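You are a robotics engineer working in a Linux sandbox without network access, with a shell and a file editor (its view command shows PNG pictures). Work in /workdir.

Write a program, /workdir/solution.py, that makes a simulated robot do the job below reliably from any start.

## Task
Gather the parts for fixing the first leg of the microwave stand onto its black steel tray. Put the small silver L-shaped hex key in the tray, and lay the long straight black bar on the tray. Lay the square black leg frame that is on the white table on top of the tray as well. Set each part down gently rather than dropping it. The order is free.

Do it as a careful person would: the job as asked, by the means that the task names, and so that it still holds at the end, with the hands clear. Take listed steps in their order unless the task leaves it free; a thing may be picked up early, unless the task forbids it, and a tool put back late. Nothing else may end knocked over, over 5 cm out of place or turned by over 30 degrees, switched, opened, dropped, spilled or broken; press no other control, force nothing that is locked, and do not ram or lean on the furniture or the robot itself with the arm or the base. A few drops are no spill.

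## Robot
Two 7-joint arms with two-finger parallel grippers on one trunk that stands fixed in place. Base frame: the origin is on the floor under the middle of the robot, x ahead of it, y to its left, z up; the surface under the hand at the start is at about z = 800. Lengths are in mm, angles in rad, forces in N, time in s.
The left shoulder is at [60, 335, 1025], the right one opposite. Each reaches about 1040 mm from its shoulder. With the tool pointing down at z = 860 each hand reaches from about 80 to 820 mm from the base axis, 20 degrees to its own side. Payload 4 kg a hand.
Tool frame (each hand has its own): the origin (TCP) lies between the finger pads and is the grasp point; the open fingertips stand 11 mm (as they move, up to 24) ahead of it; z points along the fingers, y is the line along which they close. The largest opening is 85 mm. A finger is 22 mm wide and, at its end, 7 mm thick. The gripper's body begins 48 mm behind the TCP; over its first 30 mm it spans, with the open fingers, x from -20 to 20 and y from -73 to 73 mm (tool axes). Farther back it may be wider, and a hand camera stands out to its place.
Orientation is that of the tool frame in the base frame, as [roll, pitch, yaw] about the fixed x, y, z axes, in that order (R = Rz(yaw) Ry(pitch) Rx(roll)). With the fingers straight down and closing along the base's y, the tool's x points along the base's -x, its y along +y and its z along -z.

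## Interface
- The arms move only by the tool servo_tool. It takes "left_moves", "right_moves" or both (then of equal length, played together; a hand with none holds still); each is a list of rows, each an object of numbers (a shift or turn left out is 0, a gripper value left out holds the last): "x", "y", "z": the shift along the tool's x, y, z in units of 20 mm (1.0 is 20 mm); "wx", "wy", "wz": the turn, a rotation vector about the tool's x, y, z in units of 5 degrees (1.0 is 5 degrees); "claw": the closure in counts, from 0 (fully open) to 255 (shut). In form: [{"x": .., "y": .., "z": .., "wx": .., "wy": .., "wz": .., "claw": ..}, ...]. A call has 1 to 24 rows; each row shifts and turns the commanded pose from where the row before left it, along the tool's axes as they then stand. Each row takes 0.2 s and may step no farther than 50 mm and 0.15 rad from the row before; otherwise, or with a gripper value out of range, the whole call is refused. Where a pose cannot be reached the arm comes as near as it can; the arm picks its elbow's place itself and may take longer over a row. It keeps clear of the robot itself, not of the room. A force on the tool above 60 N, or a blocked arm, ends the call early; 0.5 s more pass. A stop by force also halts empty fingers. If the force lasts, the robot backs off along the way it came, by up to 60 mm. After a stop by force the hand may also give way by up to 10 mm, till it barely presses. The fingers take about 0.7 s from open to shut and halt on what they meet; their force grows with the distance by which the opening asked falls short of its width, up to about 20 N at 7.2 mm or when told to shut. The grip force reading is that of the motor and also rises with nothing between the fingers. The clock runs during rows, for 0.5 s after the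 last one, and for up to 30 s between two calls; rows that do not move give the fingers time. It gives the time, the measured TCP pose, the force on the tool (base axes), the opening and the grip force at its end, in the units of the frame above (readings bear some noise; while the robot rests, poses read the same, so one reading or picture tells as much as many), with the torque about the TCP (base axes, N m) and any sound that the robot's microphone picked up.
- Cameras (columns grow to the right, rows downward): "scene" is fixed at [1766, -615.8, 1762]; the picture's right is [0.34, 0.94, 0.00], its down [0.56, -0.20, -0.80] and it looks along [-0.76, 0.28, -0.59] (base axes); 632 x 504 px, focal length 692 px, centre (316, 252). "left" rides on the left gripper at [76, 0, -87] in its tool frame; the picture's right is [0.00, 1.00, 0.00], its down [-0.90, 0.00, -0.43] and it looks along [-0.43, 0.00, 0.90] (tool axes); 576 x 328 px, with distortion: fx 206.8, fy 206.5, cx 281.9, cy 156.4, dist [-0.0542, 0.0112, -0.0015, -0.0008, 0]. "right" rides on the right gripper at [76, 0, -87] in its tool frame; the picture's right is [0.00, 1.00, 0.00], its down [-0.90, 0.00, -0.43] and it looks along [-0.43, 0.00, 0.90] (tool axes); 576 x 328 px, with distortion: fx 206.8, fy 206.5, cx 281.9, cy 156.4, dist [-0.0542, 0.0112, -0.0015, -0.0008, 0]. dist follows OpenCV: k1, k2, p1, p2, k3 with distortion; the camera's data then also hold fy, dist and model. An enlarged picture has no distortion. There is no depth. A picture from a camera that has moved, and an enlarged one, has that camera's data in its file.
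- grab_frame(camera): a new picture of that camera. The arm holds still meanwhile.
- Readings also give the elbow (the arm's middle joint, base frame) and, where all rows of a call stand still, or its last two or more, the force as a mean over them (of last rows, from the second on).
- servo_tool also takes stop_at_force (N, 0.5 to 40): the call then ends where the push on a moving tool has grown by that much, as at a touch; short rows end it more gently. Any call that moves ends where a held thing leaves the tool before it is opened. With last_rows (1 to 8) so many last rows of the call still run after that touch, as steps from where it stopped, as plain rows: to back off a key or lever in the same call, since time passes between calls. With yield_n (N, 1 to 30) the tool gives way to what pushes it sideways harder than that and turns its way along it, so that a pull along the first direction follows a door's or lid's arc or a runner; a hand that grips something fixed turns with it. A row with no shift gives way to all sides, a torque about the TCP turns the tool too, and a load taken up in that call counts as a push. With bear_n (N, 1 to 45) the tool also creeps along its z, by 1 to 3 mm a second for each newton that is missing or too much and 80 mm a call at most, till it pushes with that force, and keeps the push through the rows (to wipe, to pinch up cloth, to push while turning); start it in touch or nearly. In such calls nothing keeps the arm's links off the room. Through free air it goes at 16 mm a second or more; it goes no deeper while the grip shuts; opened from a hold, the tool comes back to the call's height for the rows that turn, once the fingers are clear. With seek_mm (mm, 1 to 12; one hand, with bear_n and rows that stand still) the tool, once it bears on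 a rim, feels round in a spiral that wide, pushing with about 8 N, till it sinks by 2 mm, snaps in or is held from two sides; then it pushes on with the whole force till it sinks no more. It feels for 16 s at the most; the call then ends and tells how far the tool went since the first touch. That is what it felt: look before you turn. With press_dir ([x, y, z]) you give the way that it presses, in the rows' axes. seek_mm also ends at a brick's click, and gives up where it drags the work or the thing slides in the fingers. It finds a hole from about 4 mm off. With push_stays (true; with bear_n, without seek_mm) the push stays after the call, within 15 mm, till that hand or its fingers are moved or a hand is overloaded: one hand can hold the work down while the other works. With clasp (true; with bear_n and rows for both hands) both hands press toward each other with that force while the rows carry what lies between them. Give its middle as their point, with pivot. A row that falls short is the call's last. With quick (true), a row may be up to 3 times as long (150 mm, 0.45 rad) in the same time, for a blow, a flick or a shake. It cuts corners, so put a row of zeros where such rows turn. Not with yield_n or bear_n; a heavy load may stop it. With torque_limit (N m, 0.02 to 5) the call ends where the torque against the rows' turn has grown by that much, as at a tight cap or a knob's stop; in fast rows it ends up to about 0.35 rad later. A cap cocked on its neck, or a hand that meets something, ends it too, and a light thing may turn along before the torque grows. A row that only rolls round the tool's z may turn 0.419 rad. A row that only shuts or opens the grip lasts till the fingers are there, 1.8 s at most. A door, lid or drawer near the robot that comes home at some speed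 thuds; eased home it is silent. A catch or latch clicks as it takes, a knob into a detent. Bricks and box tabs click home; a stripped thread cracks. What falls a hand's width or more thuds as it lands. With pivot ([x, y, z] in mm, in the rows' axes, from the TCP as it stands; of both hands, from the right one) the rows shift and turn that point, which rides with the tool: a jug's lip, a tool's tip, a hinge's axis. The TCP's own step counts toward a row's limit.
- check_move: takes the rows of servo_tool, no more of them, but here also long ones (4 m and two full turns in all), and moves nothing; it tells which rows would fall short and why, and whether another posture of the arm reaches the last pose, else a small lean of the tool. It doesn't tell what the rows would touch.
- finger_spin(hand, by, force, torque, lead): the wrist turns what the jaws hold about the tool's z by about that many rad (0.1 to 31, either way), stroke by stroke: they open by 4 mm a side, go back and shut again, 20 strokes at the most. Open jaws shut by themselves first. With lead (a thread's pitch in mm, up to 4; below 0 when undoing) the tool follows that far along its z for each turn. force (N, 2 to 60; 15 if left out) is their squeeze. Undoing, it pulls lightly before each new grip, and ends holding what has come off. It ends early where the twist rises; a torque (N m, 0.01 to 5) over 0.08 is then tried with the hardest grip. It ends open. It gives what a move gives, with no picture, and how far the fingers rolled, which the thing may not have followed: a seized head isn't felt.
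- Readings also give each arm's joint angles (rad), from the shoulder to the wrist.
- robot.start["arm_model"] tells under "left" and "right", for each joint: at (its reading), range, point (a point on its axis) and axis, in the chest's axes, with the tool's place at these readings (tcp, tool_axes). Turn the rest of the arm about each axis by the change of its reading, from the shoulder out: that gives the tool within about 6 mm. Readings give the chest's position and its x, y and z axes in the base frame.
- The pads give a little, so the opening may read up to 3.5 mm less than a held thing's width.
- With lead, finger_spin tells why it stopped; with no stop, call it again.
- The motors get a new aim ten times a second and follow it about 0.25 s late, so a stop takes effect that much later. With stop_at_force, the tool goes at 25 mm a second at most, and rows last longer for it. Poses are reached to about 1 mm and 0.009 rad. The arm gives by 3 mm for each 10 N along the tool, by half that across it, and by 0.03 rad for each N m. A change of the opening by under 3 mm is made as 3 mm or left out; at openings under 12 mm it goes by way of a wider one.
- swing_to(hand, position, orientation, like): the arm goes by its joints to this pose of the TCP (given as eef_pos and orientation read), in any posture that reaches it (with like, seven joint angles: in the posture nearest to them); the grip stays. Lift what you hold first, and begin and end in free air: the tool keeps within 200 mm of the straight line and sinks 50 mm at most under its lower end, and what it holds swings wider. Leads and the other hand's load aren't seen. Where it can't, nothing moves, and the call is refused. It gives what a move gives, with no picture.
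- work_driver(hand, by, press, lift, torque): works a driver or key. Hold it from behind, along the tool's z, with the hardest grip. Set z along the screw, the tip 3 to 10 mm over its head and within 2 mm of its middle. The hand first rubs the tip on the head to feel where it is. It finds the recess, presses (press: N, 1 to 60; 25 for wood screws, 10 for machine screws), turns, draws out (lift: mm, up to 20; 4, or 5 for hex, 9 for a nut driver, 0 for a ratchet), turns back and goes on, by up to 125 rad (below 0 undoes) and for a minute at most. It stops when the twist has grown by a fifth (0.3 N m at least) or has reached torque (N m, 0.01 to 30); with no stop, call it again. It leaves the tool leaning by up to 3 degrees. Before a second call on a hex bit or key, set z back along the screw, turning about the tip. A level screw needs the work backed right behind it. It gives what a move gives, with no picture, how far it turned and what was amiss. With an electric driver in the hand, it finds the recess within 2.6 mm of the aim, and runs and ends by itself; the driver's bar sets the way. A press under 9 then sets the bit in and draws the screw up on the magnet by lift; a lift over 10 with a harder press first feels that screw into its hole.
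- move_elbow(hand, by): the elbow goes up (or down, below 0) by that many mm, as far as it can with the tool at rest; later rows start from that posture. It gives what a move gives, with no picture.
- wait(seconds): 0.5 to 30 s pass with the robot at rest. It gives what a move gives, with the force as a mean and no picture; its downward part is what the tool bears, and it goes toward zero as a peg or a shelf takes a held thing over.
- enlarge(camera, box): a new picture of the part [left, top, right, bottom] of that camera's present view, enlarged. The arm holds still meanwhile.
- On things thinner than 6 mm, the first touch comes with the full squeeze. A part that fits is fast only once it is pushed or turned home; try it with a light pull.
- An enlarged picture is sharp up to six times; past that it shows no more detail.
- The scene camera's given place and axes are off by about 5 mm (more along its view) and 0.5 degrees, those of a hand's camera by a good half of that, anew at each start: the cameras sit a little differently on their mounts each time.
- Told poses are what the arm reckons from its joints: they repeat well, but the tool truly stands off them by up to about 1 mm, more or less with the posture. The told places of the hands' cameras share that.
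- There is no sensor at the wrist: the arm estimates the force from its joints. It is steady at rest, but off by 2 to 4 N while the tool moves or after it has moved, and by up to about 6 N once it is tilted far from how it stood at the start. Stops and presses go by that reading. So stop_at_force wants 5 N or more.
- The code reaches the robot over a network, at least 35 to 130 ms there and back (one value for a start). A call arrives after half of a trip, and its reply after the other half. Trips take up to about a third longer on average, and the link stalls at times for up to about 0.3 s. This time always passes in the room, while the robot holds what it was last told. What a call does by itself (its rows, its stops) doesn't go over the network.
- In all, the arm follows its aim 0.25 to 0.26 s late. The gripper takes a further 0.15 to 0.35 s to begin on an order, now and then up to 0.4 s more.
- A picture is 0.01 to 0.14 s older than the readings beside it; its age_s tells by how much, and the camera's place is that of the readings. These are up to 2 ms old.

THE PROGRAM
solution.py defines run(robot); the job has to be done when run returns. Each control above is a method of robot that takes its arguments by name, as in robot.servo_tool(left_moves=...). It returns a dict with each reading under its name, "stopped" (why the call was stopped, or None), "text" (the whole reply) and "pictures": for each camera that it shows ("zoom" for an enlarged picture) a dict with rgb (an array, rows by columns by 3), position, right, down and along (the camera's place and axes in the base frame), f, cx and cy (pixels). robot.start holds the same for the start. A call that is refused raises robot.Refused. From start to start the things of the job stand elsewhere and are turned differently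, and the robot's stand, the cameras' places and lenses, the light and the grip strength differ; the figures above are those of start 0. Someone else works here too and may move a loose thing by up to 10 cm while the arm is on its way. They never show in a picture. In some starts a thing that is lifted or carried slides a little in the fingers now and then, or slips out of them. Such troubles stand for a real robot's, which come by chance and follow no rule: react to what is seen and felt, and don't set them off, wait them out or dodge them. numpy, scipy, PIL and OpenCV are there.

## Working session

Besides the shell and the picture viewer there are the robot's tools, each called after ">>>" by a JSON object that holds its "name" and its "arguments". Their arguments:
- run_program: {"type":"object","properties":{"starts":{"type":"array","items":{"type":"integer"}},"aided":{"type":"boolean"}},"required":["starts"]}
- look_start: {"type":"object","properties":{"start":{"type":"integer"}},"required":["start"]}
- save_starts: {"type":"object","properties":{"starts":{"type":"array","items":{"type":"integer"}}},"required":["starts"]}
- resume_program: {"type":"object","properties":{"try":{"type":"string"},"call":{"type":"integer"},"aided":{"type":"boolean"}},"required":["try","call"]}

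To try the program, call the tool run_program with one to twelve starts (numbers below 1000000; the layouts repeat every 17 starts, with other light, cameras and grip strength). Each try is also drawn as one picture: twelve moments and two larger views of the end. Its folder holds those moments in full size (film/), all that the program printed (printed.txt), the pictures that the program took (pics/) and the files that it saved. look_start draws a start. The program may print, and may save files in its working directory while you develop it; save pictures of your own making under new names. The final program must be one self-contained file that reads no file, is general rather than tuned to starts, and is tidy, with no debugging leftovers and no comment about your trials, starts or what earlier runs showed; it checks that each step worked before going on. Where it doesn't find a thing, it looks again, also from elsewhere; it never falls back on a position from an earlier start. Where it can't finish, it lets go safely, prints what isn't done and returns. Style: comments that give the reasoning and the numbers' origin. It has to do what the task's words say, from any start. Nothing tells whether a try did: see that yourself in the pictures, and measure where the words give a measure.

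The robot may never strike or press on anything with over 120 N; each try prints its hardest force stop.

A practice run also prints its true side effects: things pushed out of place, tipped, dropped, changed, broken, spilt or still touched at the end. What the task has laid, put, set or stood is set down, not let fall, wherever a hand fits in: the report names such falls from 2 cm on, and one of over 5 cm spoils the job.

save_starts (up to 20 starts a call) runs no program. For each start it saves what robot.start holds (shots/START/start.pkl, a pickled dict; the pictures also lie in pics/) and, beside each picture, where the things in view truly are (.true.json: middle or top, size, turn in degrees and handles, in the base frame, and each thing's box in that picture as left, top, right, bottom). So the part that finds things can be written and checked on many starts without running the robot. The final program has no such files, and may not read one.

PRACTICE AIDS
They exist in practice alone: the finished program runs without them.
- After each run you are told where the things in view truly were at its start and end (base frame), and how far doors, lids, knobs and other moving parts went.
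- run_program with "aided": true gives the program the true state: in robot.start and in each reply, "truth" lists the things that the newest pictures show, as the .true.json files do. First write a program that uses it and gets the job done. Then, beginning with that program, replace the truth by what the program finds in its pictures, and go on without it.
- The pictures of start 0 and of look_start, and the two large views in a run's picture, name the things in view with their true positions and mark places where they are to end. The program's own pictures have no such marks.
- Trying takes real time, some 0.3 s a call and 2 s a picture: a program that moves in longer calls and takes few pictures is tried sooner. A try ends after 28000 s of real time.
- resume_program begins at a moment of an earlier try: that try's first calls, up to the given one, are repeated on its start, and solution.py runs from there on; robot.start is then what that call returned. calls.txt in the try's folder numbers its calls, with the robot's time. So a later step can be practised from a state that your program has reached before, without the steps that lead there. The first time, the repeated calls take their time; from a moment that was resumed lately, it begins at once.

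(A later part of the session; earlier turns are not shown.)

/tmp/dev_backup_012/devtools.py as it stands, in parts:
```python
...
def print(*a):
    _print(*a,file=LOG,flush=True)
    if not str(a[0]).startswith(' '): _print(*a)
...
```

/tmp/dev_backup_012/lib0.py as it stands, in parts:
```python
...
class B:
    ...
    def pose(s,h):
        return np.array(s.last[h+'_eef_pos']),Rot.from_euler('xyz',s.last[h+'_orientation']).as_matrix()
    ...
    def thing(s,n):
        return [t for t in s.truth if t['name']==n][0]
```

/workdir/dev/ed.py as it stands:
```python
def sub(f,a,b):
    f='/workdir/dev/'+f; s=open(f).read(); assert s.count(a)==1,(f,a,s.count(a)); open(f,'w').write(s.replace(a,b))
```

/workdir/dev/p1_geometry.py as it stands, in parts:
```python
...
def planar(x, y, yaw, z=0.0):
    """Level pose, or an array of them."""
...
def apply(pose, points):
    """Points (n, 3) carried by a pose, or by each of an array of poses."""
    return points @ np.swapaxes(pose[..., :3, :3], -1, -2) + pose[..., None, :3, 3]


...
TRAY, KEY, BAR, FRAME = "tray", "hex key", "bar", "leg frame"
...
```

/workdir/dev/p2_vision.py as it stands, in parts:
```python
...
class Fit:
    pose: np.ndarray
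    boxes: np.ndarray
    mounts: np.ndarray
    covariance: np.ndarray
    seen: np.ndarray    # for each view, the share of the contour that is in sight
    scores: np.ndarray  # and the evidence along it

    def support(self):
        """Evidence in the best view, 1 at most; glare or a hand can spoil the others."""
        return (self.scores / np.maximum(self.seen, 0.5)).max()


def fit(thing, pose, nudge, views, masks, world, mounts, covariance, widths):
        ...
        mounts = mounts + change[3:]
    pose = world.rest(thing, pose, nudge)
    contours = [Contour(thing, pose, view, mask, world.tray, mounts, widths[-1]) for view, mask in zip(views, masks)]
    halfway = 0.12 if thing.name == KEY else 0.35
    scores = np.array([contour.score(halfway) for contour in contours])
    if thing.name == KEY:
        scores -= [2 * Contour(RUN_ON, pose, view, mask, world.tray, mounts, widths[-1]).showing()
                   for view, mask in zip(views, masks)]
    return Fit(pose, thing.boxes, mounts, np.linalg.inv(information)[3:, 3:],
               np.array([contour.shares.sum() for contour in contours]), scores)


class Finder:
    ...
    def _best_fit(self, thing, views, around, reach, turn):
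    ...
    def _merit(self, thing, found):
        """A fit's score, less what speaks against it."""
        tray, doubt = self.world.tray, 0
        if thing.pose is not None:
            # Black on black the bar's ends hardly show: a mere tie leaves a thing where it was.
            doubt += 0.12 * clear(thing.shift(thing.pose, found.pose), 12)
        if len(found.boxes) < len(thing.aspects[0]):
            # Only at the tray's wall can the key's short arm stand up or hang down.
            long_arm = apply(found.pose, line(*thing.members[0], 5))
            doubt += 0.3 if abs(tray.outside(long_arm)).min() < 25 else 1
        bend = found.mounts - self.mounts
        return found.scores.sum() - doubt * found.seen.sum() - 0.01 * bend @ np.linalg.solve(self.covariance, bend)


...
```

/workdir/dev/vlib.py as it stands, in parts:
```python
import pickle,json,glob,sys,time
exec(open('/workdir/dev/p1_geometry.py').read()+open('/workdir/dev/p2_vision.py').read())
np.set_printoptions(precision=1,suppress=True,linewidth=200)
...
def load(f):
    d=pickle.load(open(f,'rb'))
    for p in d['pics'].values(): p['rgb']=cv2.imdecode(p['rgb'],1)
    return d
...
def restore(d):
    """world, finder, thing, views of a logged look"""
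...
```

View /workdir/pics/a.png

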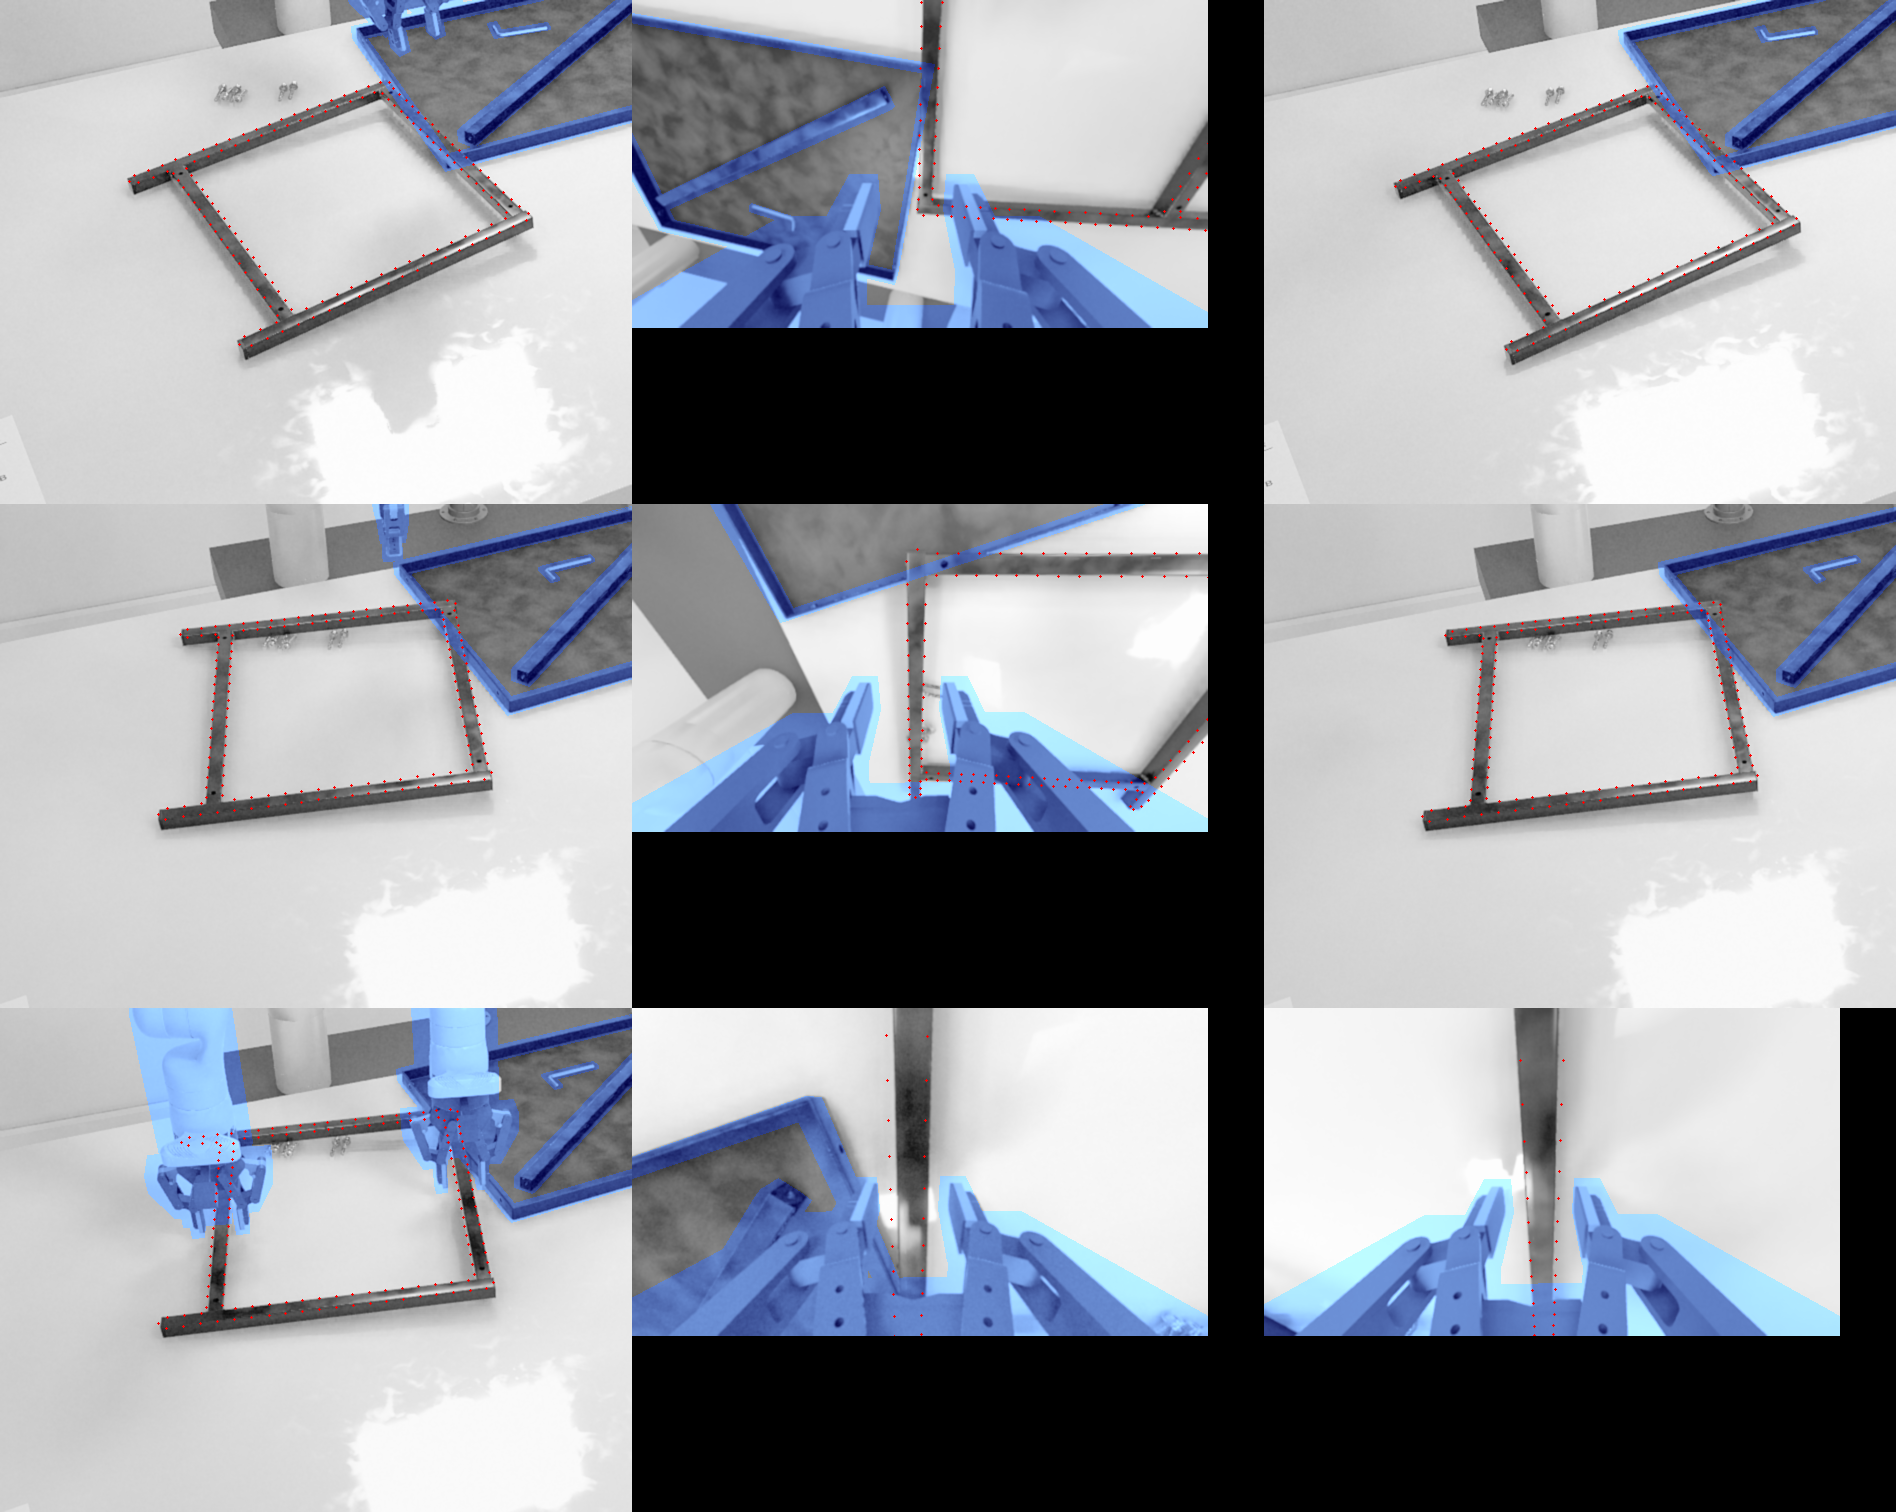

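```bash
cd /workdir/dev; python3 - <<'PY'
from ed import sub
sub('p2_vision.py','''    boxes: np.ndarray
    mounts''','''    boxes: np.ndarray
    nudged: bool        # it lies otherwise than its place alone would suggest
    mounts''')
sub('p2_vision.py','return Fit(pose, thing.boxes, mounts,','return Fit(pose, thing.boxes, np.any(nudge), mounts,')
sub('p2_vision.py','tray, doubt = self.world.tray, 0\n','tray, doubt = self.world.tray, 0.06 * found.nudged\n')
PY
cat > t_replay.py <<'PY'
exec(open('/workdir/dev/vlib.py').read())
from multiprocessing import Pool
def one(r):
    o=[]
    for f in sorted(glob.glob(r+'/look*.pkl'),key=lambda f:int(f.split('look')[1][:-4])):
        d=load(f); w,F,th,V=restore(d); g=F._best_fit(th,V,*d['args']); n=f.split('look')[1][:-4]
        if g is None: o.append(f'{n} none'); continue
        dd=min(abs(apply(g.pose@planar(0,0,y)-d['pose'],th.outline)).max() for y in ((0,np.pi) if th.name in (TRAY,BAR) else (0,)))
        if dd>5 or g.support()<0.42: o.append(f"{n} {th.name} d{dd:.0f} sup {g.support():.2f} {g.pose[:3,3]} was {d['pose'][:3,3]} nudged {g.nudged}")
    return r[14:]+''.join('\n    '+x for x in o)
if __name__=='__main__':
    with Pool(2) as p:
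        for r in p.imap(one,sorted(sum((glob.glob('/workdir/runs/'+a) for a in sys.argv[1:]),[]))): print(r,flush=True)
PY
OMP_NUM_THREADS=1 python3 t_replay.py '015*' '012*' > /tmp/replay.txt 2>&1; cat /tmp/replay.txt
```

```text
Still running in the background as job /tmp/bash_jobs.1000/8e19089ee16e (pid 6441).
```

```bash
cat /tmp/replay.txt | tail -50; cat /tmp/bash_jobs.1000/8e19089ee16e/rc; ls /workdir /workdir/dev; wc -l /workdir/dev/p*.py
```

```text
012_start15
012_start16
012_start2040
    33 leg frame d19 sup 0.72 [ 506.8 -398.2  811.8] was [ 500.5 -398.4  811.9] nudged True
    34 leg frame d19 sup 0.77 [ 508.2 -398.6  811.8] was [ 500.  -398.4  811.8] nudged True
012_start2041
012_start2042
012_start2043
012_start2044
012_start2045
012_start2046
012_start2047
    11 hex key d0 sup 0.33 [542.4 508.7 800. ] was [542.4 508.7 800. ] nudged False
012_start2048
012_start2049
/workdir:
__pycache__
cache
dev
pics
runs
shots
solution.py
start0

/workdir/dev:
build.sh
clean.py
crop.py
devtools.py
ed.py
lib0.py
mont.py
old
over.py
p1_geometry.py
p2_vision.py
p3_planning.py
p4_arms.py
p5_job.py
plan_test.py
replay.sh
showlook.py
t_blob.py
t_cache.py
t_cand.py
t_drift.py
t_first.py
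t_key.py
t_plan.py
t_replay.py
t_runon.py
t_start.py
vlib.py
x_cands.py
x_moved.py
x_push.py
x_slip.py
  228 /workdir/dev/p1_geometry.py
  345 /workdir/dev/p2_vision.py
  270 /workdir/dev/p3_planning.py
  128 /workdir/dev/p4_arms.py
  242 /workdir/dev/p5_job.py
   32 /workdir/dev/plan_test.py
 1245 totalcat: /tmp/bash_jobs.1000/8e19089ee16e/rc: No such file or directory
```

```bash
cd /workdir/dev && cat build.sh && cat p1_geometry.py p2*.py
```

```text
#!/bin/bash
# usage: build.sh [dev]
cd /workdir/dev
python3 - "$@" <<'PY'
import sys
parts=['p1_geometry.py','p2_vision.py','p3_planning.py','p4_arms.py','p5_job.py']
s='\n\n\n'.join(open(p).read().strip('\n') for p in parts)+'\n'
open('/workdir/dev/clean.py','w').write(s)
for extra in sys.argv[1:]: s+=open('devtools.py' if extra=='dev' else extra).read()
open('/workdir/solution.py','w').write(s)
PY
python3 -m py_compile /workdir/solution.py && wc -l /workdir/solution.py
"""Gather the hex key, the brace bar and the leg frame onto the steel tray.

The key goes in first and the bar after it, along a diagonal (it is as long as the tray, so
it fits no other way).  The frame is as wide as the tray, so it is laid across the rim last.
At 9 N it twists out of level in one gripper, so both hands carry it.  A part that lies too
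far off to be lifted at its balance point is first drawn nearer.

Things are found by fitting their known shapes to edges in the pictures.  Each part is looked
at again before the fingers shut and after it is let go, and is taken again if it is not in
its place.  Poses are 4 x 4 matrices in the base frame; lengths are in mm, angles in rad.
"""
from dataclasses import dataclass
from itertools import islice, product

import cv2
import numpy as np
from scipy import ndimage
from scipy.optimize import linprog
from scipy.spatial import cKDTree
from scipy.spatial.transform import Rotation

DEG = np.pi / 180
TABLE = 800.0
HANDS = ("left", "right")
SIDE = {"left": 1, "right": -1}


# ---------------------------------------------------------------------------- poses

def wrap(angle):
    return (angle + np.pi) % (2 * np.pi) - np.pi


def planar(x, y, yaw, z=0.0):
    """Level pose, or an array of them."""
    x, y, yaw, z = np.broadcast_arrays(x, y, yaw, z)
    pose = np.zeros(x.shape + (4, 4))
    pose[..., 0, 0] = pose[..., 1, 1] = np.cos(yaw)
    pose[..., 1, 0], pose[..., 0, 1] = np.sin(yaw), -np.sin(yaw)
    pose[..., 0, 3], pose[..., 1, 3], pose[..., 2, 3] = x, y, z
    pose[..., 2, 2] = pose[..., 3, 3] = 1
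    return pose


def turned(rotvec, about=(0, 0, 0)):
    """Pose that turns by a rotation vector about a point."""
    pose = np.eye(4)
    pose[:3, :3] = Rotation.from_rotvec(rotvec).as_matrix()
    pose[:3, 3] = np.asarray(about) - pose[:3, :3] @ about
    return pose


def raised(pose, by):
    return planar(0, 0, 0, by) @ pose


def yaw_of(pose):
    return np.arctan2(pose[..., 1, 0], pose[..., 0, 0])


def levelled(pose, z):
    return planar(pose[..., 0, 3], pose[..., 1, 3], yaw_of(pose), z)


def apply(pose, points):
    """Points (n, 3) carried by a pose, or by each of an array of poses."""
    return points @ np.swapaxes(pose[..., :3, :3], -1, -2) + pose[..., None, :3, 3]


def between(start, end, shares, turn=None):
    """Poses on the straight way from start to end; `turn` is the turn about the vertical."""
    if turn is None:
        turn = wrap(yaw_of(end) - yaw_of(start))
    shares = np.asarray(shares, float)
    rest = Rotation.from_matrix((planar(0, 0, turn) @ start)[:3, :3].T @ end[:3, :3]).as_rotvec()
    poses = planar(0, 0, turn * shares) @ start
    poses[:, :3, :3] = poses[:, :3, :3] @ Rotation.from_rotvec(np.outer(shares, rest)).as_matrix()
    poses[:, :3, 3] = start[:3, 3] + np.outer(shares, end[:3, 3] - start[:3, 3])
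    return poses


def unit(vectors):
    return vectors / np.linalg.norm(vectors, axis=-1, keepdims=True)


def block(*ranges):
    """Points with every combination of these coordinates."""
    return np.array(list(product(*ranges)), float)


def line(a, b, step):
    """Points from a to b, at most `step` apart."""
    return np.linspace(a, b, int(np.ceil(np.linalg.norm(np.subtract(b, a)) / step)) + 1)


# ---------------------------------------------------------------------------- the things

TRAY, KEY, BAR, FRAME = "tray", "hex key", "bar", "leg frame"
RIM, SHEET = 22.0, 2.0  # the tray's height, and the thickness of its floor and walls
CLUTTER_HEIGHT = 16.0   # the loose screws lie this high


class Thing:
    """Boxes (x0, x1, y0, y1) of one height; the pose is that of the middle of the underside.

    A thing that looks different as it lies one way or another has several aspects.
    """

    def __init__(self, name, height, *aspects):
        self.name, self.height = name, height
        self.pose, self.found = None, False
        self.aspects = [np.array(boxes, float) for boxes in aspects]
        self.reshape(self.aspects[0])

    def reshape(self, boxes):
        self.boxes = boxes
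        self.corners = [np.array([[x0, y0, 0], [x1, y0, 0], [x1, y1, 0], [x0, y1, 0]])
                        for x0, x1, y0, y1 in boxes]
        self.outline = np.vstack([line(c[i - 1], c[i], 4) for c in self.corners for i in range(4)])
        # A member is the long centre line of a box.
        self.members = [((c[0] + c[3]) / 2, (c[1] + c[2]) / 2) if x1 - x0 > y1 - y0 else
                        ((c[0] + c[1]) / 2, (c[3] + c[2]) / 2)
                        for c, (x0, x1, y0, y1) in zip(self.corners, boxes)]
        self.spine = np.vstack([line(a, b, 3) for a, b in self.members])
        self.balance = self.spine.mean(axis=0)
        self.radius = np.linalg.norm(self.outline, axis=1).max()

    def sides(self, length):
        """The outer contour in pieces of about this length: middles, spans, outward normals."""
        ends = [line(c[i - 1], c[i], length) for c in self.corners for i in range(4)]
        middles = np.vstack([(e[1:] + e[:-1]) / 2 for e in ends])
        spans = np.vstack([np.diff(e, axis=0) for e in ends])
        normals = unit(np.cross(spans, [0, 0, 1]))
        free = self.outside(middles + normals, np.eye(4)) > 0
        return middles[free], spans[free], normals[free]

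    def outside(self, points, pose=None):
        """How far points lie outside the thing as seen from above (below 0: inside)."""
        local = apply(np.linalg.inv(levelled(self.pose if pose is None else pose, 0)), points)
        x, y = local[..., :1], local[..., 1:2]
        x0, x1, y0, y1 = self.boxes.T
        return np.maximum(np.maximum(x0 - x, x - x1), np.maximum(y0 - y, y - y1)).min(axis=-1)

    def shift(self, a, b):
        """The farthest that any point of the thing goes sideways between two poses."""
        return np.linalg.norm((apply(a, self.outline) - apply(b, self.outline))[:, :2], axis=1).max()


class World:
    """The things of the job, with their measures, and where they are believed to be."""

    def __init__(self):
        self.tray = Thing(TRAY, RIM, [(-255, 255, -200, 200)])
        # The key's short arm points to either side, or else up or down.
        long_arm = (-42.5, 42.5, -2.75, 2.75)
        self.key = Thing(KEY, 5, [long_arm, (37, 42.5, 2.75, 30.25)], [long_arm, (37, 42.5, -30.25, -2.75)],
                         [long_arm])
        self.bar = Thing(BAR, 19, [(-255, 255, -9.5, 9.5)])
        # Two legs along y, joined by a top rail and by a lower rail that leaves two feet.
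        self.frame = Thing(FRAME, 19, [(-200, -181, -200, 200), (181, 200, -200, 200),
                                       (-181, 181, 178.5, 197.5), (-181, 181, -144.5, -125.5)])
        self.parts = (self.key, self.bar, self.frame)
        self.stack = [self.tray, *self.parts]     # a later thing may lie on an earlier one
        self.clutter = np.zeros((0, 3))           # points on the small things that are to be left alone
        self.misses = []                          # tool poses at which a grip has failed

    def put_on_top(self, thing):
        self.stack.remove(thing)
        self.stack.append(thing)

    def others(self, thing):
        return [other for other in self.stack if other is not thing and other.pose is not None]

    def covered(self, thing):
        return any(other.found and other.outside(apply(thing.pose, thing.spine)).min() < 0
                   for other in self.stack[self.stack.index(thing) + 1:])

    def in_place(self, part):
        """Whether the part was last seen within the tray's walls or, the frame, level on its rim."""
        if not (part.found and self.tray.found):
            return False
        outline = apply(part.pose, part.outline)
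        if part is self.frame:
            centred = np.linalg.norm(part.pose[:2, 3] - self.tray.pose[:2, 3]) < 50
            return centred and outline[:, 2].min() > TABLE + RIM - 4
        return self.tray.outside(outline).max() < -2 * SHEET

    def hurdles(self, thing):
        """Points along the top edges of everything else."""
        return np.vstack([self.clutter] + [apply(raised(other.pose, other.height), other.outline)
                                           for other in self.others(thing)])

    def ground(self, thing, points):
        """Height of what the thing would come down on at these points."""
        height = np.full(len(points), TABLE)
        for other in self.stack[:self.stack.index(thing)]:
            pose = other.pose
            if pose is None:
                continue
            outside = other.outside(points)
            if other is self.tray:
                top = TABLE + np.where(outside > -2 * SHEET, RIM, SHEET)
            else:
                top = pose[2, 3] + other.height - (points[:, :2] - pose[:2, 3]) @ pose[:2, 2] / pose[2, 2]
            height = np.where(outside <= 0, np.maximum(height, top), height)
        return height

    def rest(self, thing, pose, nudge=0):
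        """How a thing settles there: its balance point as low as its supports allow."""
        pose = levelled(pose, 0)
        ground = self.ground(thing, apply(pose, thing.spine) + nudge)
        if np.ptp(ground) == 0:
            return raised(pose, ground[0])
        free = (None, None)
        height, slope_x, slope_y = linprog(
            [1, *thing.balance[:2]], -np.c_[np.ones(len(ground)), thing.spine[:, :2]], -ground,
            bounds=[free, free, (0, 0) if len(thing.boxes) == 1 else free]).x
        return raised(pose, height) @ turned([0, -np.arctan(slope_x), 0]) @ turned([np.arctan(slope_y), 0, 0])

    def telling_nudges(self, thing, pose):
        """Small errors of place that would each make a thing catch on a rim or rock another way."""
        nudges, heights = [], [apply(self.rest(thing, pose), thing.outline)[:, 2]]
        for nudge in block((-12, 12), (-12, 12), (0,)):
            height = apply(self.rest(thing, pose, nudge), thing.outline)[:, 2]
            if abs(height - heights).max(axis=1).min() > 6:
                nudges.append(nudge)
                heights.append(height)
        return nudges
# ---------------------------------------------------------------------------- pictures

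CAMERAS = ("scene",) + HANDS
# How far each camera may sit off its told place (3 shifts) and axes (3 turns).
MOUNT_ERROR = np.array([[5, 5, 9] + [0.5 * DEG] * 3] + 2 * [[2, 2, 3] + [0.3 * DEG] * 3]).ravel()
# The arm, from its model: shoulder to elbow, elbow to wrist, wrist to TCP.
UPPER_ARM, FOREARM, HAND_LENGTH = 421.0, 314.0, 309.5
SHOULDER = {hand: np.array([60.0, 335.0 * SIDE[hand], 1025.0]) for hand in HANDS}
TIP, FINGER_WIDTH, FINGER_THICKNESS = 24.0, 22.0, 7.0
# Brightness is taken as a logarithm, so that black on black shows; the offset tames the grain.
BLACK_LEVEL = 12.0
BRIGHT = np.log(85 + BLACK_LEVEL)   # the dimmest table is lighter, the tray's floor darker
# A square of table that takes in everything the arms could get hold of.
WORKSPACE, WORKSPACE_REACH = planar(650, 0, 0, TABLE), 850.0
NEARBY = 130.0      # someone may move a thing by 100 mm, and it may have been placed 30 mm wrong
# A joint in the floor or the edge of a sheet looks like the key, but runs on past its ends.
RUN_ON = Thing(KEY, 5, [(-90, -50, -2.75, 2.75), (50, 90, -2.75, 2.75)])


def tool_pose(readings, hand):
    pose = np.eye(4)
    pose[:3, :3] = Rotation.from_euler("xyz", readings[hand + "_orientation"]).as_matrix()
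    pose[:3, 3] = readings[hand + "_eef_pos"]
    return pose


def grid(plane, half, cell):
    steps = np.arange(-half, half + 1) * cell
    x, y = np.meshgrid(steps, steps)
    return apply(plane, np.dstack([x, y, 0 * x]))


def within_reach(points):
    """In front of the robot, and no farther than a straight arm with a tilted hand gets."""
    away = np.hypot(points[..., 0] - SHOULDER["left"][0], abs(points[..., 1]) - SHOULDER["left"][1])
    return (points[..., 0] > 100) & (away < UPPER_ARM + FOREARM + 0.6 * HAND_LENGTH)


def robot_solids(readings, camera):
    """Convex lumps (as their corner points) that enclose both arms, to mask them in pictures."""
    ball = unit(np.delete(block(*[(-1, 0, 1)] * 3), 13, axis=0))
    solids = []
    for hand in HANDS:
        tool, half = tool_pose(readings, hand), readings[hand + "_finger_gap"] / 2
        tip = TIP - 13 * (half / 42.5) ** 3
        pad = block((-13, 13), (half - 2, half + 14), (tip - 40, tip + 2))
        links = np.vstack([block((-17, 17), (half - 1, half + 30), (tip - 38,)),
                           block((-21, 21), (min(half, 12), 76), (-62, -90))])
        lumps = [lump * [1, side, 1] for lump in (pad, links) for side in (1, -1)]
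        lumps.append(block((-22, 22), (-45, 45), (-110, -52)))
        if hand != camera:
            lumps.append(block((0, 100), (-28, 28), (-125, -70)))
            joints = [*apply(tool, np.array([[0, 0, -105], [0, 0, -HAND_LENGTH]])),
                      readings[hand + "_elbow"], SHOULDER[hand]]
            solids += [np.vstack([a + 56 * ball, b + 56 * ball]) for a, b in zip(joints, joints[1:])]
        solids += [apply(tool, lump) for lump in lumps]
    return solids


def thing_solids(thing, margin):
    """Lumps that enclose a thing; of the tray only the walls, as parts show on its floor."""
    ends = thing.corners
    if thing.name == TRAY:
        ends = [ends[0][[i - 1, i]] for i in range(4)]
    pad = block((-margin, margin), (-margin, margin), (0, thing.height))
    return [apply(thing.pose, (points[:, None] + pad).reshape(-1, 3)) for points in ends]


class View:
    """A picture without distortion, its camera, and where the robot covers it."""

    def __init__(self, camera, picture, readings, mounts):
        self.lens = np.array([[picture["f"], 0, picture["cx"] - 0.5],
                              [0, picture.get("fy", picture["f"]), picture["cy"] - 0.5], [0, 0, 1]])
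        grey = np.asarray(picture["rgb"], np.float32).mean(axis=2)
        if "dist" in picture:
            grey = cv2.undistort(grey, self.lens, np.asarray(picture["dist"], float))
        self.shade = np.log(cv2.GaussianBlur(grey, (0, 0), 0.7) + BLACK_LEVEL)
        self.told = np.eye(4)
        self.told[:3] = np.transpose([picture[key] for key in ("right", "down", "along", "position")])
        self.columns = slice(6 * CAMERAS.index(camera), 6 * CAMERAS.index(camera) + 6)
        self.mounts = mounts
        self.robot = self.cover(robot_solids(readings, camera))

    def camera(self, mounts=None):
        error = (self.mounts if mounts is None else mounts)[self.columns]
        return self.told @ planar(error[0], error[1], 0, error[2]) @ turned(error[3:])

    def project(self, points, mounts=None):
        """Pixels of points; those behind the camera end up far outside the picture."""
        rays = apply(np.linalg.inv(self.camera(mounts)), points)
        rays[..., 2] = np.maximum(rays[..., 2], 5)
        return (rays / rays[..., 2:]) @ self.lens[:2].T

    def pixel_size(self, points):
        return np.linalg.norm(points - self.told[:3, 3], axis=-1) / self.lens[0, 0]

    def cover(self, solids):
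        mask = np.zeros(self.shade.shape, np.uint8)
        for points in solids:
            if ((points - self.told[:3, 3]) @ self.told[:3, 2]).max() > 5:
                cv2.fillConvexPoly(mask, cv2.convexHull(self.project(points).astype(np.int32)), 1)
        return mask

    def hidden(self, things, margin=5):
        return self.robot | self.cover([solid for thing in things for solid in thing_solids(thing, margin)])

    def top_view(self, plane, half, cell, hidden):
        """The picture laid onto a plane (rows along its y), and where that is really seen."""
        pixels = self.project(grid(plane, half, cell))
        blur = max(0.4 * cell / self.pixel_size(plane[:3, 3]), 0.3)
        return sample(cv2.GaussianBlur(self.shade, (0, 0), blur), pixels), sample(1.0 - hidden, pixels) > 0.99


def sample(image, pixels):
    return ndimage.map_coordinates(image, [pixels[..., 1], pixels[..., 0]], order=1)


def clear(difference, halfway):
    """0 for no difference, 1 for an unmistakable one."""
    return difference**2 / (difference**2 + halfway**2)


def edge_heights(thing):
    """Heights of the edges that outline a thing; the key's hexagon is narrower at top and foot."""
    return (1.4, 3.6) if thing.name == KEY else (0, thing.height)


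def search(thing, view, hidden, around, reach, turn, count=3):
    """Rough poses within `reach` and `turn` of a pose where the thing's contour matches edges."""
    cell = (1.3 if thing.name == KEY else 3.0) * (1.6 if reach > 300 else 1)
    shapes = [thing, RUN_ON] if thing.name == KEY and reach > NEARBY else [thing]
    size = int(shapes[-1].radius / cell) + 2
    half = size + int(reach / cell)
    steps = np.arange(-half, half + 1) * cell
    eye = apply(np.linalg.inv(around), view.told[None, :3, 3])[0]
    to_eye = (eye[0] - steps) + 1j * (eye[1] - steps[:, None])
    possible = thing.name != KEY or within_reach(grid(around, half, cell))

    # Edges as complex numbers: `lines` of either polarity (so with a doubled angle), and
    # `rises` from dark to bright.  The side toward the camera is outlined by its lower edge.
    lines = rises = 0
    for height, facing in zip(edge_heights(thing), (1, -1)):
        shade, seen = view.top_view(around @ planar(0, 0, 0, height), half, cell, hidden)
        if thing.name == KEY:
            # Keep only thin lines, whether dark on the table or light on the tray.
            shade = 2 * BRIGHT - abs(shade - cv2.medianBlur(np.uint8(40 * shade + 0.5), 17) / 40)
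        along_y, along_x = np.gradient(shade)
        step = 2 * (along_x + 1j * along_y) * ndimage.binary_erosion(seen & possible)
        direction = step / (abs(step) + 1e-9)
        lines = lines + clear(abs(step), 0.2) * direction**2 / 2
        outlines = (facing * (direction * to_eye.conj()).real > 0) & (ndimage.maximum_filter(shade, 5) > BRIGHT)
        rises = rises + clear(abs(step), 0.25 if thing.name == KEY else 0.6) * direction * outlines
    edges = cv2.GaussianBlur(np.float32(np.dstack([lines.real, lines.imag, rises.real, rises.imag])), (0, 0), 1.1)

    sides = [shape.sides(cell) for shape in shapes]
    found = []
    for yaw in np.linspace(-turn, turn, int(turn * thing.radius / cell / 1.2) + 1):
        template = np.zeros((2 * size + 1, 2 * size + 1, 4), np.float32)
        for (middles, _, normals), sign in zip(sides, (1, -1)):
            points = apply(planar(0, 0, yaw), middles) / cell + size
            out = (normals[:, 0] + 1j * normals[:, 1]) * np.exp(1j * yaw)
            np.add.at(template, tuple(np.rint(points[:, 1::-1]).astype(int).T),
                      sign * np.transpose([(out**2).real, (out**2).imag, out.real, out.imag]))
        _, score, _, (column, row) = cv2.minMaxLoc(cv2.matchTemplate(edges, template, cv2.TM_CCORR))
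        found.append((score, steps[column + size], steps[row + size], yaw))
    poses = []
    for score, *place in sorted(found, reverse=True):
        pose = around @ planar(*place)
        if score > 0 and len(poses) < count and all(thing.shift(pose, other) > reach / 6 for other in poses):
            poses.append(pose)
    return poses


class Contour:
    """The steps in brightness across each visible piece of a thing's edges in one view."""

    def __init__(self, thing, pose, view, hidden, tray, mounts, width):
        camera = view.camera(mounts)
        middles, spans, normals = thing.sides(min(thing.radius / 4, 30))
        length = np.linalg.norm(spans, axis=1).sum()
        # Every side shows its upper edge.  One that faces the camera is outlined by its lower
        # edge, and the upper one is a mere crease.
        facing = ((apply(np.linalg.inv(pose), camera[None, :3, 3]) - middles) * normals).sum(axis=1) > 0
        pieces = np.r_[np.arange(len(middles)), np.flatnonzero(facing)]
        upper = np.arange(len(pieces)) < len(middles)
        low, high = edge_heights(thing)
        points = apply(pose, np.c_[middles[pieces, :2], np.where(upper, high, low)])
        spans, normals = spans[pieces] @ pose[:3, :3].T, normals[pieces] @ pose[:3, :3].T
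        rays = points - camera[:3, 3]
        across = unit(np.cross(spans, rays))
        across *= np.sign((across * normals).sum(axis=1, keepdims=True))

        self.offsets = np.linspace(-width, width, 25)
        pixel = view.pixel_size(points)
        lag = np.maximum(1.3 * pixel, max(width / 12, 0.8))
        shifts = self.offsets[:, None] + np.multiply.outer(lag, [-1, 1])[:, None]
        strips = points[:, None] + np.linspace(-0.4, 0.4, 7)[:, None] * spans[:, None]
        # Axes: piece, offset, inside or outside, place along the piece.
        pixels = view.project(strips[:, None, None] + shifts[..., None, None] * across[:, None, None, None], mounts)
        shade = sample(view.shade, pixels).mean(axis=3)
        free = sample(1.0 - hidden, pixels).min(axis=(2, 3)) > 0.99

        far_side = view.project(strips - (1.5 * thing.height + 4) * across[:, None], mounts)
        far_shade = (sample(view.shade, far_side) * sample(1.0 - hidden, far_side)).mean(axis=1)
        on_bright = np.maximum(shade[:, -1, 1], far_shade) > BRIGHT
        if thing is not tray and tray.pose is not None:
            # A picture that holds little else is exposed for the tray, which then looks bright.
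            on_bright &= tray.outside(points + rays * (TABLE - points[:, 2:]) / rays[:, 2:]) > 0
        seen = free[:, 8:17].all(axis=1) & ~(upper & facing[pieces] & on_bright)

        # On the table a thing is the darker side of its edge; on the tray it can be either.
        rise = (shade[..., 1] - shade[..., 0]) * free
        self.steps = np.where(on_bright[:, None], np.maximum(rise, 0), abs(rise))[seen]
        self.on_bright = on_bright[seen]
        self.shares = np.linalg.norm(spans[seen], axis=1) / length
        self.noise = np.hypot(0.8, pixel[seen])
        # What shifts an edge across itself: the thing's x, y and yaw, and the camera's mount.
        slopes = np.zeros((len(points), len(mounts)))
        slopes[:, view.columns] = -np.c_[across @ camera[:3, :3], np.cross(rays, across) @ camera[:3, :3]]
        self.slopes = np.c_[across[:, :2], np.cross(points - pose[:3, 3], across)[:, 2], slopes][seen]

    def score(self, halfway):
        """The sum over the pieces of +1 for a clear edge, down to -1 for one plainly missing."""
        step = self.steps[:, 6:19].max(axis=1)
        return self.shares @ np.where(self.on_bright, 2 * clear(step, halfway) - 1, 1.4 * clear(step, 0.14) - 0.4)

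    def showing(self):
        """The share of the contour along which there is a strong edge."""
        return self.shares @ clear(self.steps[:, 6:19].max(axis=1), np.where(self.on_bright, 0.2, 0.6))


@dataclass
class Fit:
    pose: np.ndarray
    boxes: np.ndarray
    nudged: bool        # it lies otherwise than its place alone would suggest
    mounts: np.ndarray
    covariance: np.ndarray
    seen: np.ndarray    # for each view, the share of the contour that is in sight
    scores: np.ndarray  # and the evidence along it

    def support(self):
        """Evidence in the best view, 1 at most; glare or a hand can spoil the others."""
        return (self.scores / np.maximum(self.seen, 0.5)).max()


def fit(thing, pose, nudge, views, masks, world, mounts, covariance, widths):
    """Draw the thing's pose, and with it the cameras' mounts, onto the edges in all views."""
    damping = np.diag(np.r_[1 / np.array([30, 30, 0.3]) ** 2, np.zeros(len(mounts))])
    prior = damping / 1000
    prior[3:, 3:] = np.linalg.inv(covariance)
    known, information = mounts, prior
    for width in widths:
        pose = world.rest(thing, pose, nudge)
        contours = [Contour(thing, pose, view, mask, world.tray, mounts, width) for view, mask in zip(views, masks)]
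        slopes, steps, noise = (np.concatenate([getattr(c, name) for c in contours])
                                for name in ("slopes", "steps", "noise"))
        offsets, change = contours[0].offsets, np.zeros(len(prior))
        # Each piece is drawn to the steps near it, through a window that narrows.
        for window in width * np.array([0.8, 0.5, 0.35, 0.25]):
            miss = offsets - (slopes @ change)[:, None]
            pull = steps**2 * np.exp(-0.5 * (miss / np.maximum(window, noise)[:, None]) ** 2)
            target = pull @ offsets / (pull.sum(axis=1) + 1e-12)
            weight = clear(np.sqrt(pull.max(axis=1)), 0.25) / (4 * noise**2)
            information = prior + slopes.T * weight @ slopes
            change = np.linalg.solve(information + damping,
                                     slopes.T @ (weight * target) + prior[:, 3:] @ (known - mounts))
        pose = planar(*pose[:2, 3] + change[:2], yaw_of(pose) + change[2])
        mounts = mounts + change[3:]
    pose = world.rest(thing, pose, nudge)
    contours = [Contour(thing, pose, view, mask, world.tray, mounts, widths[-1]) for view, mask in zip(views, masks)]
    halfway = 0.12 if thing.name == KEY else 0.35
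    scores = np.array([contour.score(halfway) for contour in contours])
    if thing.name == KEY:
        scores -= [2 * Contour(RUN_ON, pose, view, mask, world.tray, mounts, widths[-1]).showing()
                   for view, mask in zip(views, masks)]
    return Fit(pose, thing.boxes, np.any(nudge), mounts, np.linalg.inv(information)[3:, 3:],
               np.array([contour.shares.sum() for contour in contours]), scores)


class Finder:
    """Finds things in views, and learns how the cameras really sit from where they agree."""

    def __init__(self, world):
        self.world = world
        self.mounts = np.zeros(len(MOUNT_ERROR))
        self.covariance = np.diag(MOUNT_ERROR**2)

    def find(self, thing, views, around=None, reach=0, turn=np.pi):
        """Update a thing's pose: near the expected one, or within `reach` and `turn` of `around`."""
        best = self._best_fit(thing, views, around, reach, turn)
        # The wider the search, the likelier is a chance likeness.
        if best is None or best.support() < (0.45 if reach > NEARBY else 0.3):
            return False
        thing.reshape(best.boxes)
        thing.pose = best.pose
        if thing.name == KEY:
            # The pads are taller than the rim: from the surface they also catch a key that leans.
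            thing.pose = levelled(best.pose, apply(best.pose, thing.spine)[:, 2].min())
        # Only two clear views of something flat on the table say anything sure about the cameras.
        if (best.scores > 0.6 * np.maximum(best.seen, 0.15)).sum() > 1 and best.pose[2, 3] == TABLE:
            self.mounts[:] = best.mounts
            self.covariance = best.covariance + np.diag((0.1 * MOUNT_ERROR) ** 2)
        return True

    def _best_fit(self, thing, views, around, reach, turn):
        masks = [view.hidden(self.world.others(thing)) for view in views]
        widths = (6, 3, 2) if thing.name == KEY else (14, 7, 4) if reach == NEARBY else (36, 18, 9, 4)
        expected, fits = thing.boxes, []
        for boxes in thing.aspects:
            thing.reshape(boxes)
            starts = [] if thing.pose is None else [thing.pose]
            starts += [pose for view, mask in zip(views, masks) if reach
                       for pose in search(thing, view, mask, around, reach, turn)]
            fits += [fit(thing, pose, nudge, views, masks, self.world, self.mounts, self.covariance, widths)
                     for pose in starts for nudge in [0] + self.world.telling_nudges(thing, pose)]
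        thing.reshape(expected)
        return max(fits, key=lambda found: self._merit(thing, found), default=None)

    def _merit(self, thing, found):
        """A fit's score, less what speaks against it."""
        tray, doubt = self.world.tray, 0.06 * found.nudged
        if thing.pose is not None:
            # Black on black the bar's ends hardly show: a mere tie leaves a thing where it was.
            doubt += 0.12 * clear(thing.shift(thing.pose, found.pose), 12)
        if len(found.boxes) < len(thing.aspects[0]):
            # Only at the tray's wall can the key's short arm stand up or hang down.
            long_arm = apply(found.pose, line(*thing.members[0], 5))
            doubt += 0.3 if abs(tray.outside(long_arm)).min() < 25 else 1
        bend = found.mounts - self.mounts
        return found.scores.sum() - doubt * found.seen.sum() - 0.01 * bend @ np.linalg.solve(self.covariance, bend)


def small_things(view, known):
    """Points round the small dark things on the table, such as screws, that are not among the known."""
    cell = 3.0
    half = int(WORKSPACE_REACH / cell)
    shade, seen = view.top_view(raised(WORKSPACE, 4), half, cell, view.hidden(known, margin=12))
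    # The table as it would look with gaps of up to 45 mm filled, but without its glare.
    table = np.minimum(ndimage.grey_closing(shade, 15), np.median(shade[seen]) + 0.1)
    # What is narrower than 3 cells is a strip of shadow beside one of the parts.
    spots = ndimage.binary_opening(seen & (table > BRIGHT) & (table - shade > 0.25), np.ones((3, 3)))
    rows, columns = np.nonzero(spots & ~ndimage.binary_erosion(spots))
    return apply(raised(WORKSPACE, CLUTTER_HEIGHT), np.c_[columns - half, rows - half, 0 * rows] * cell)
```

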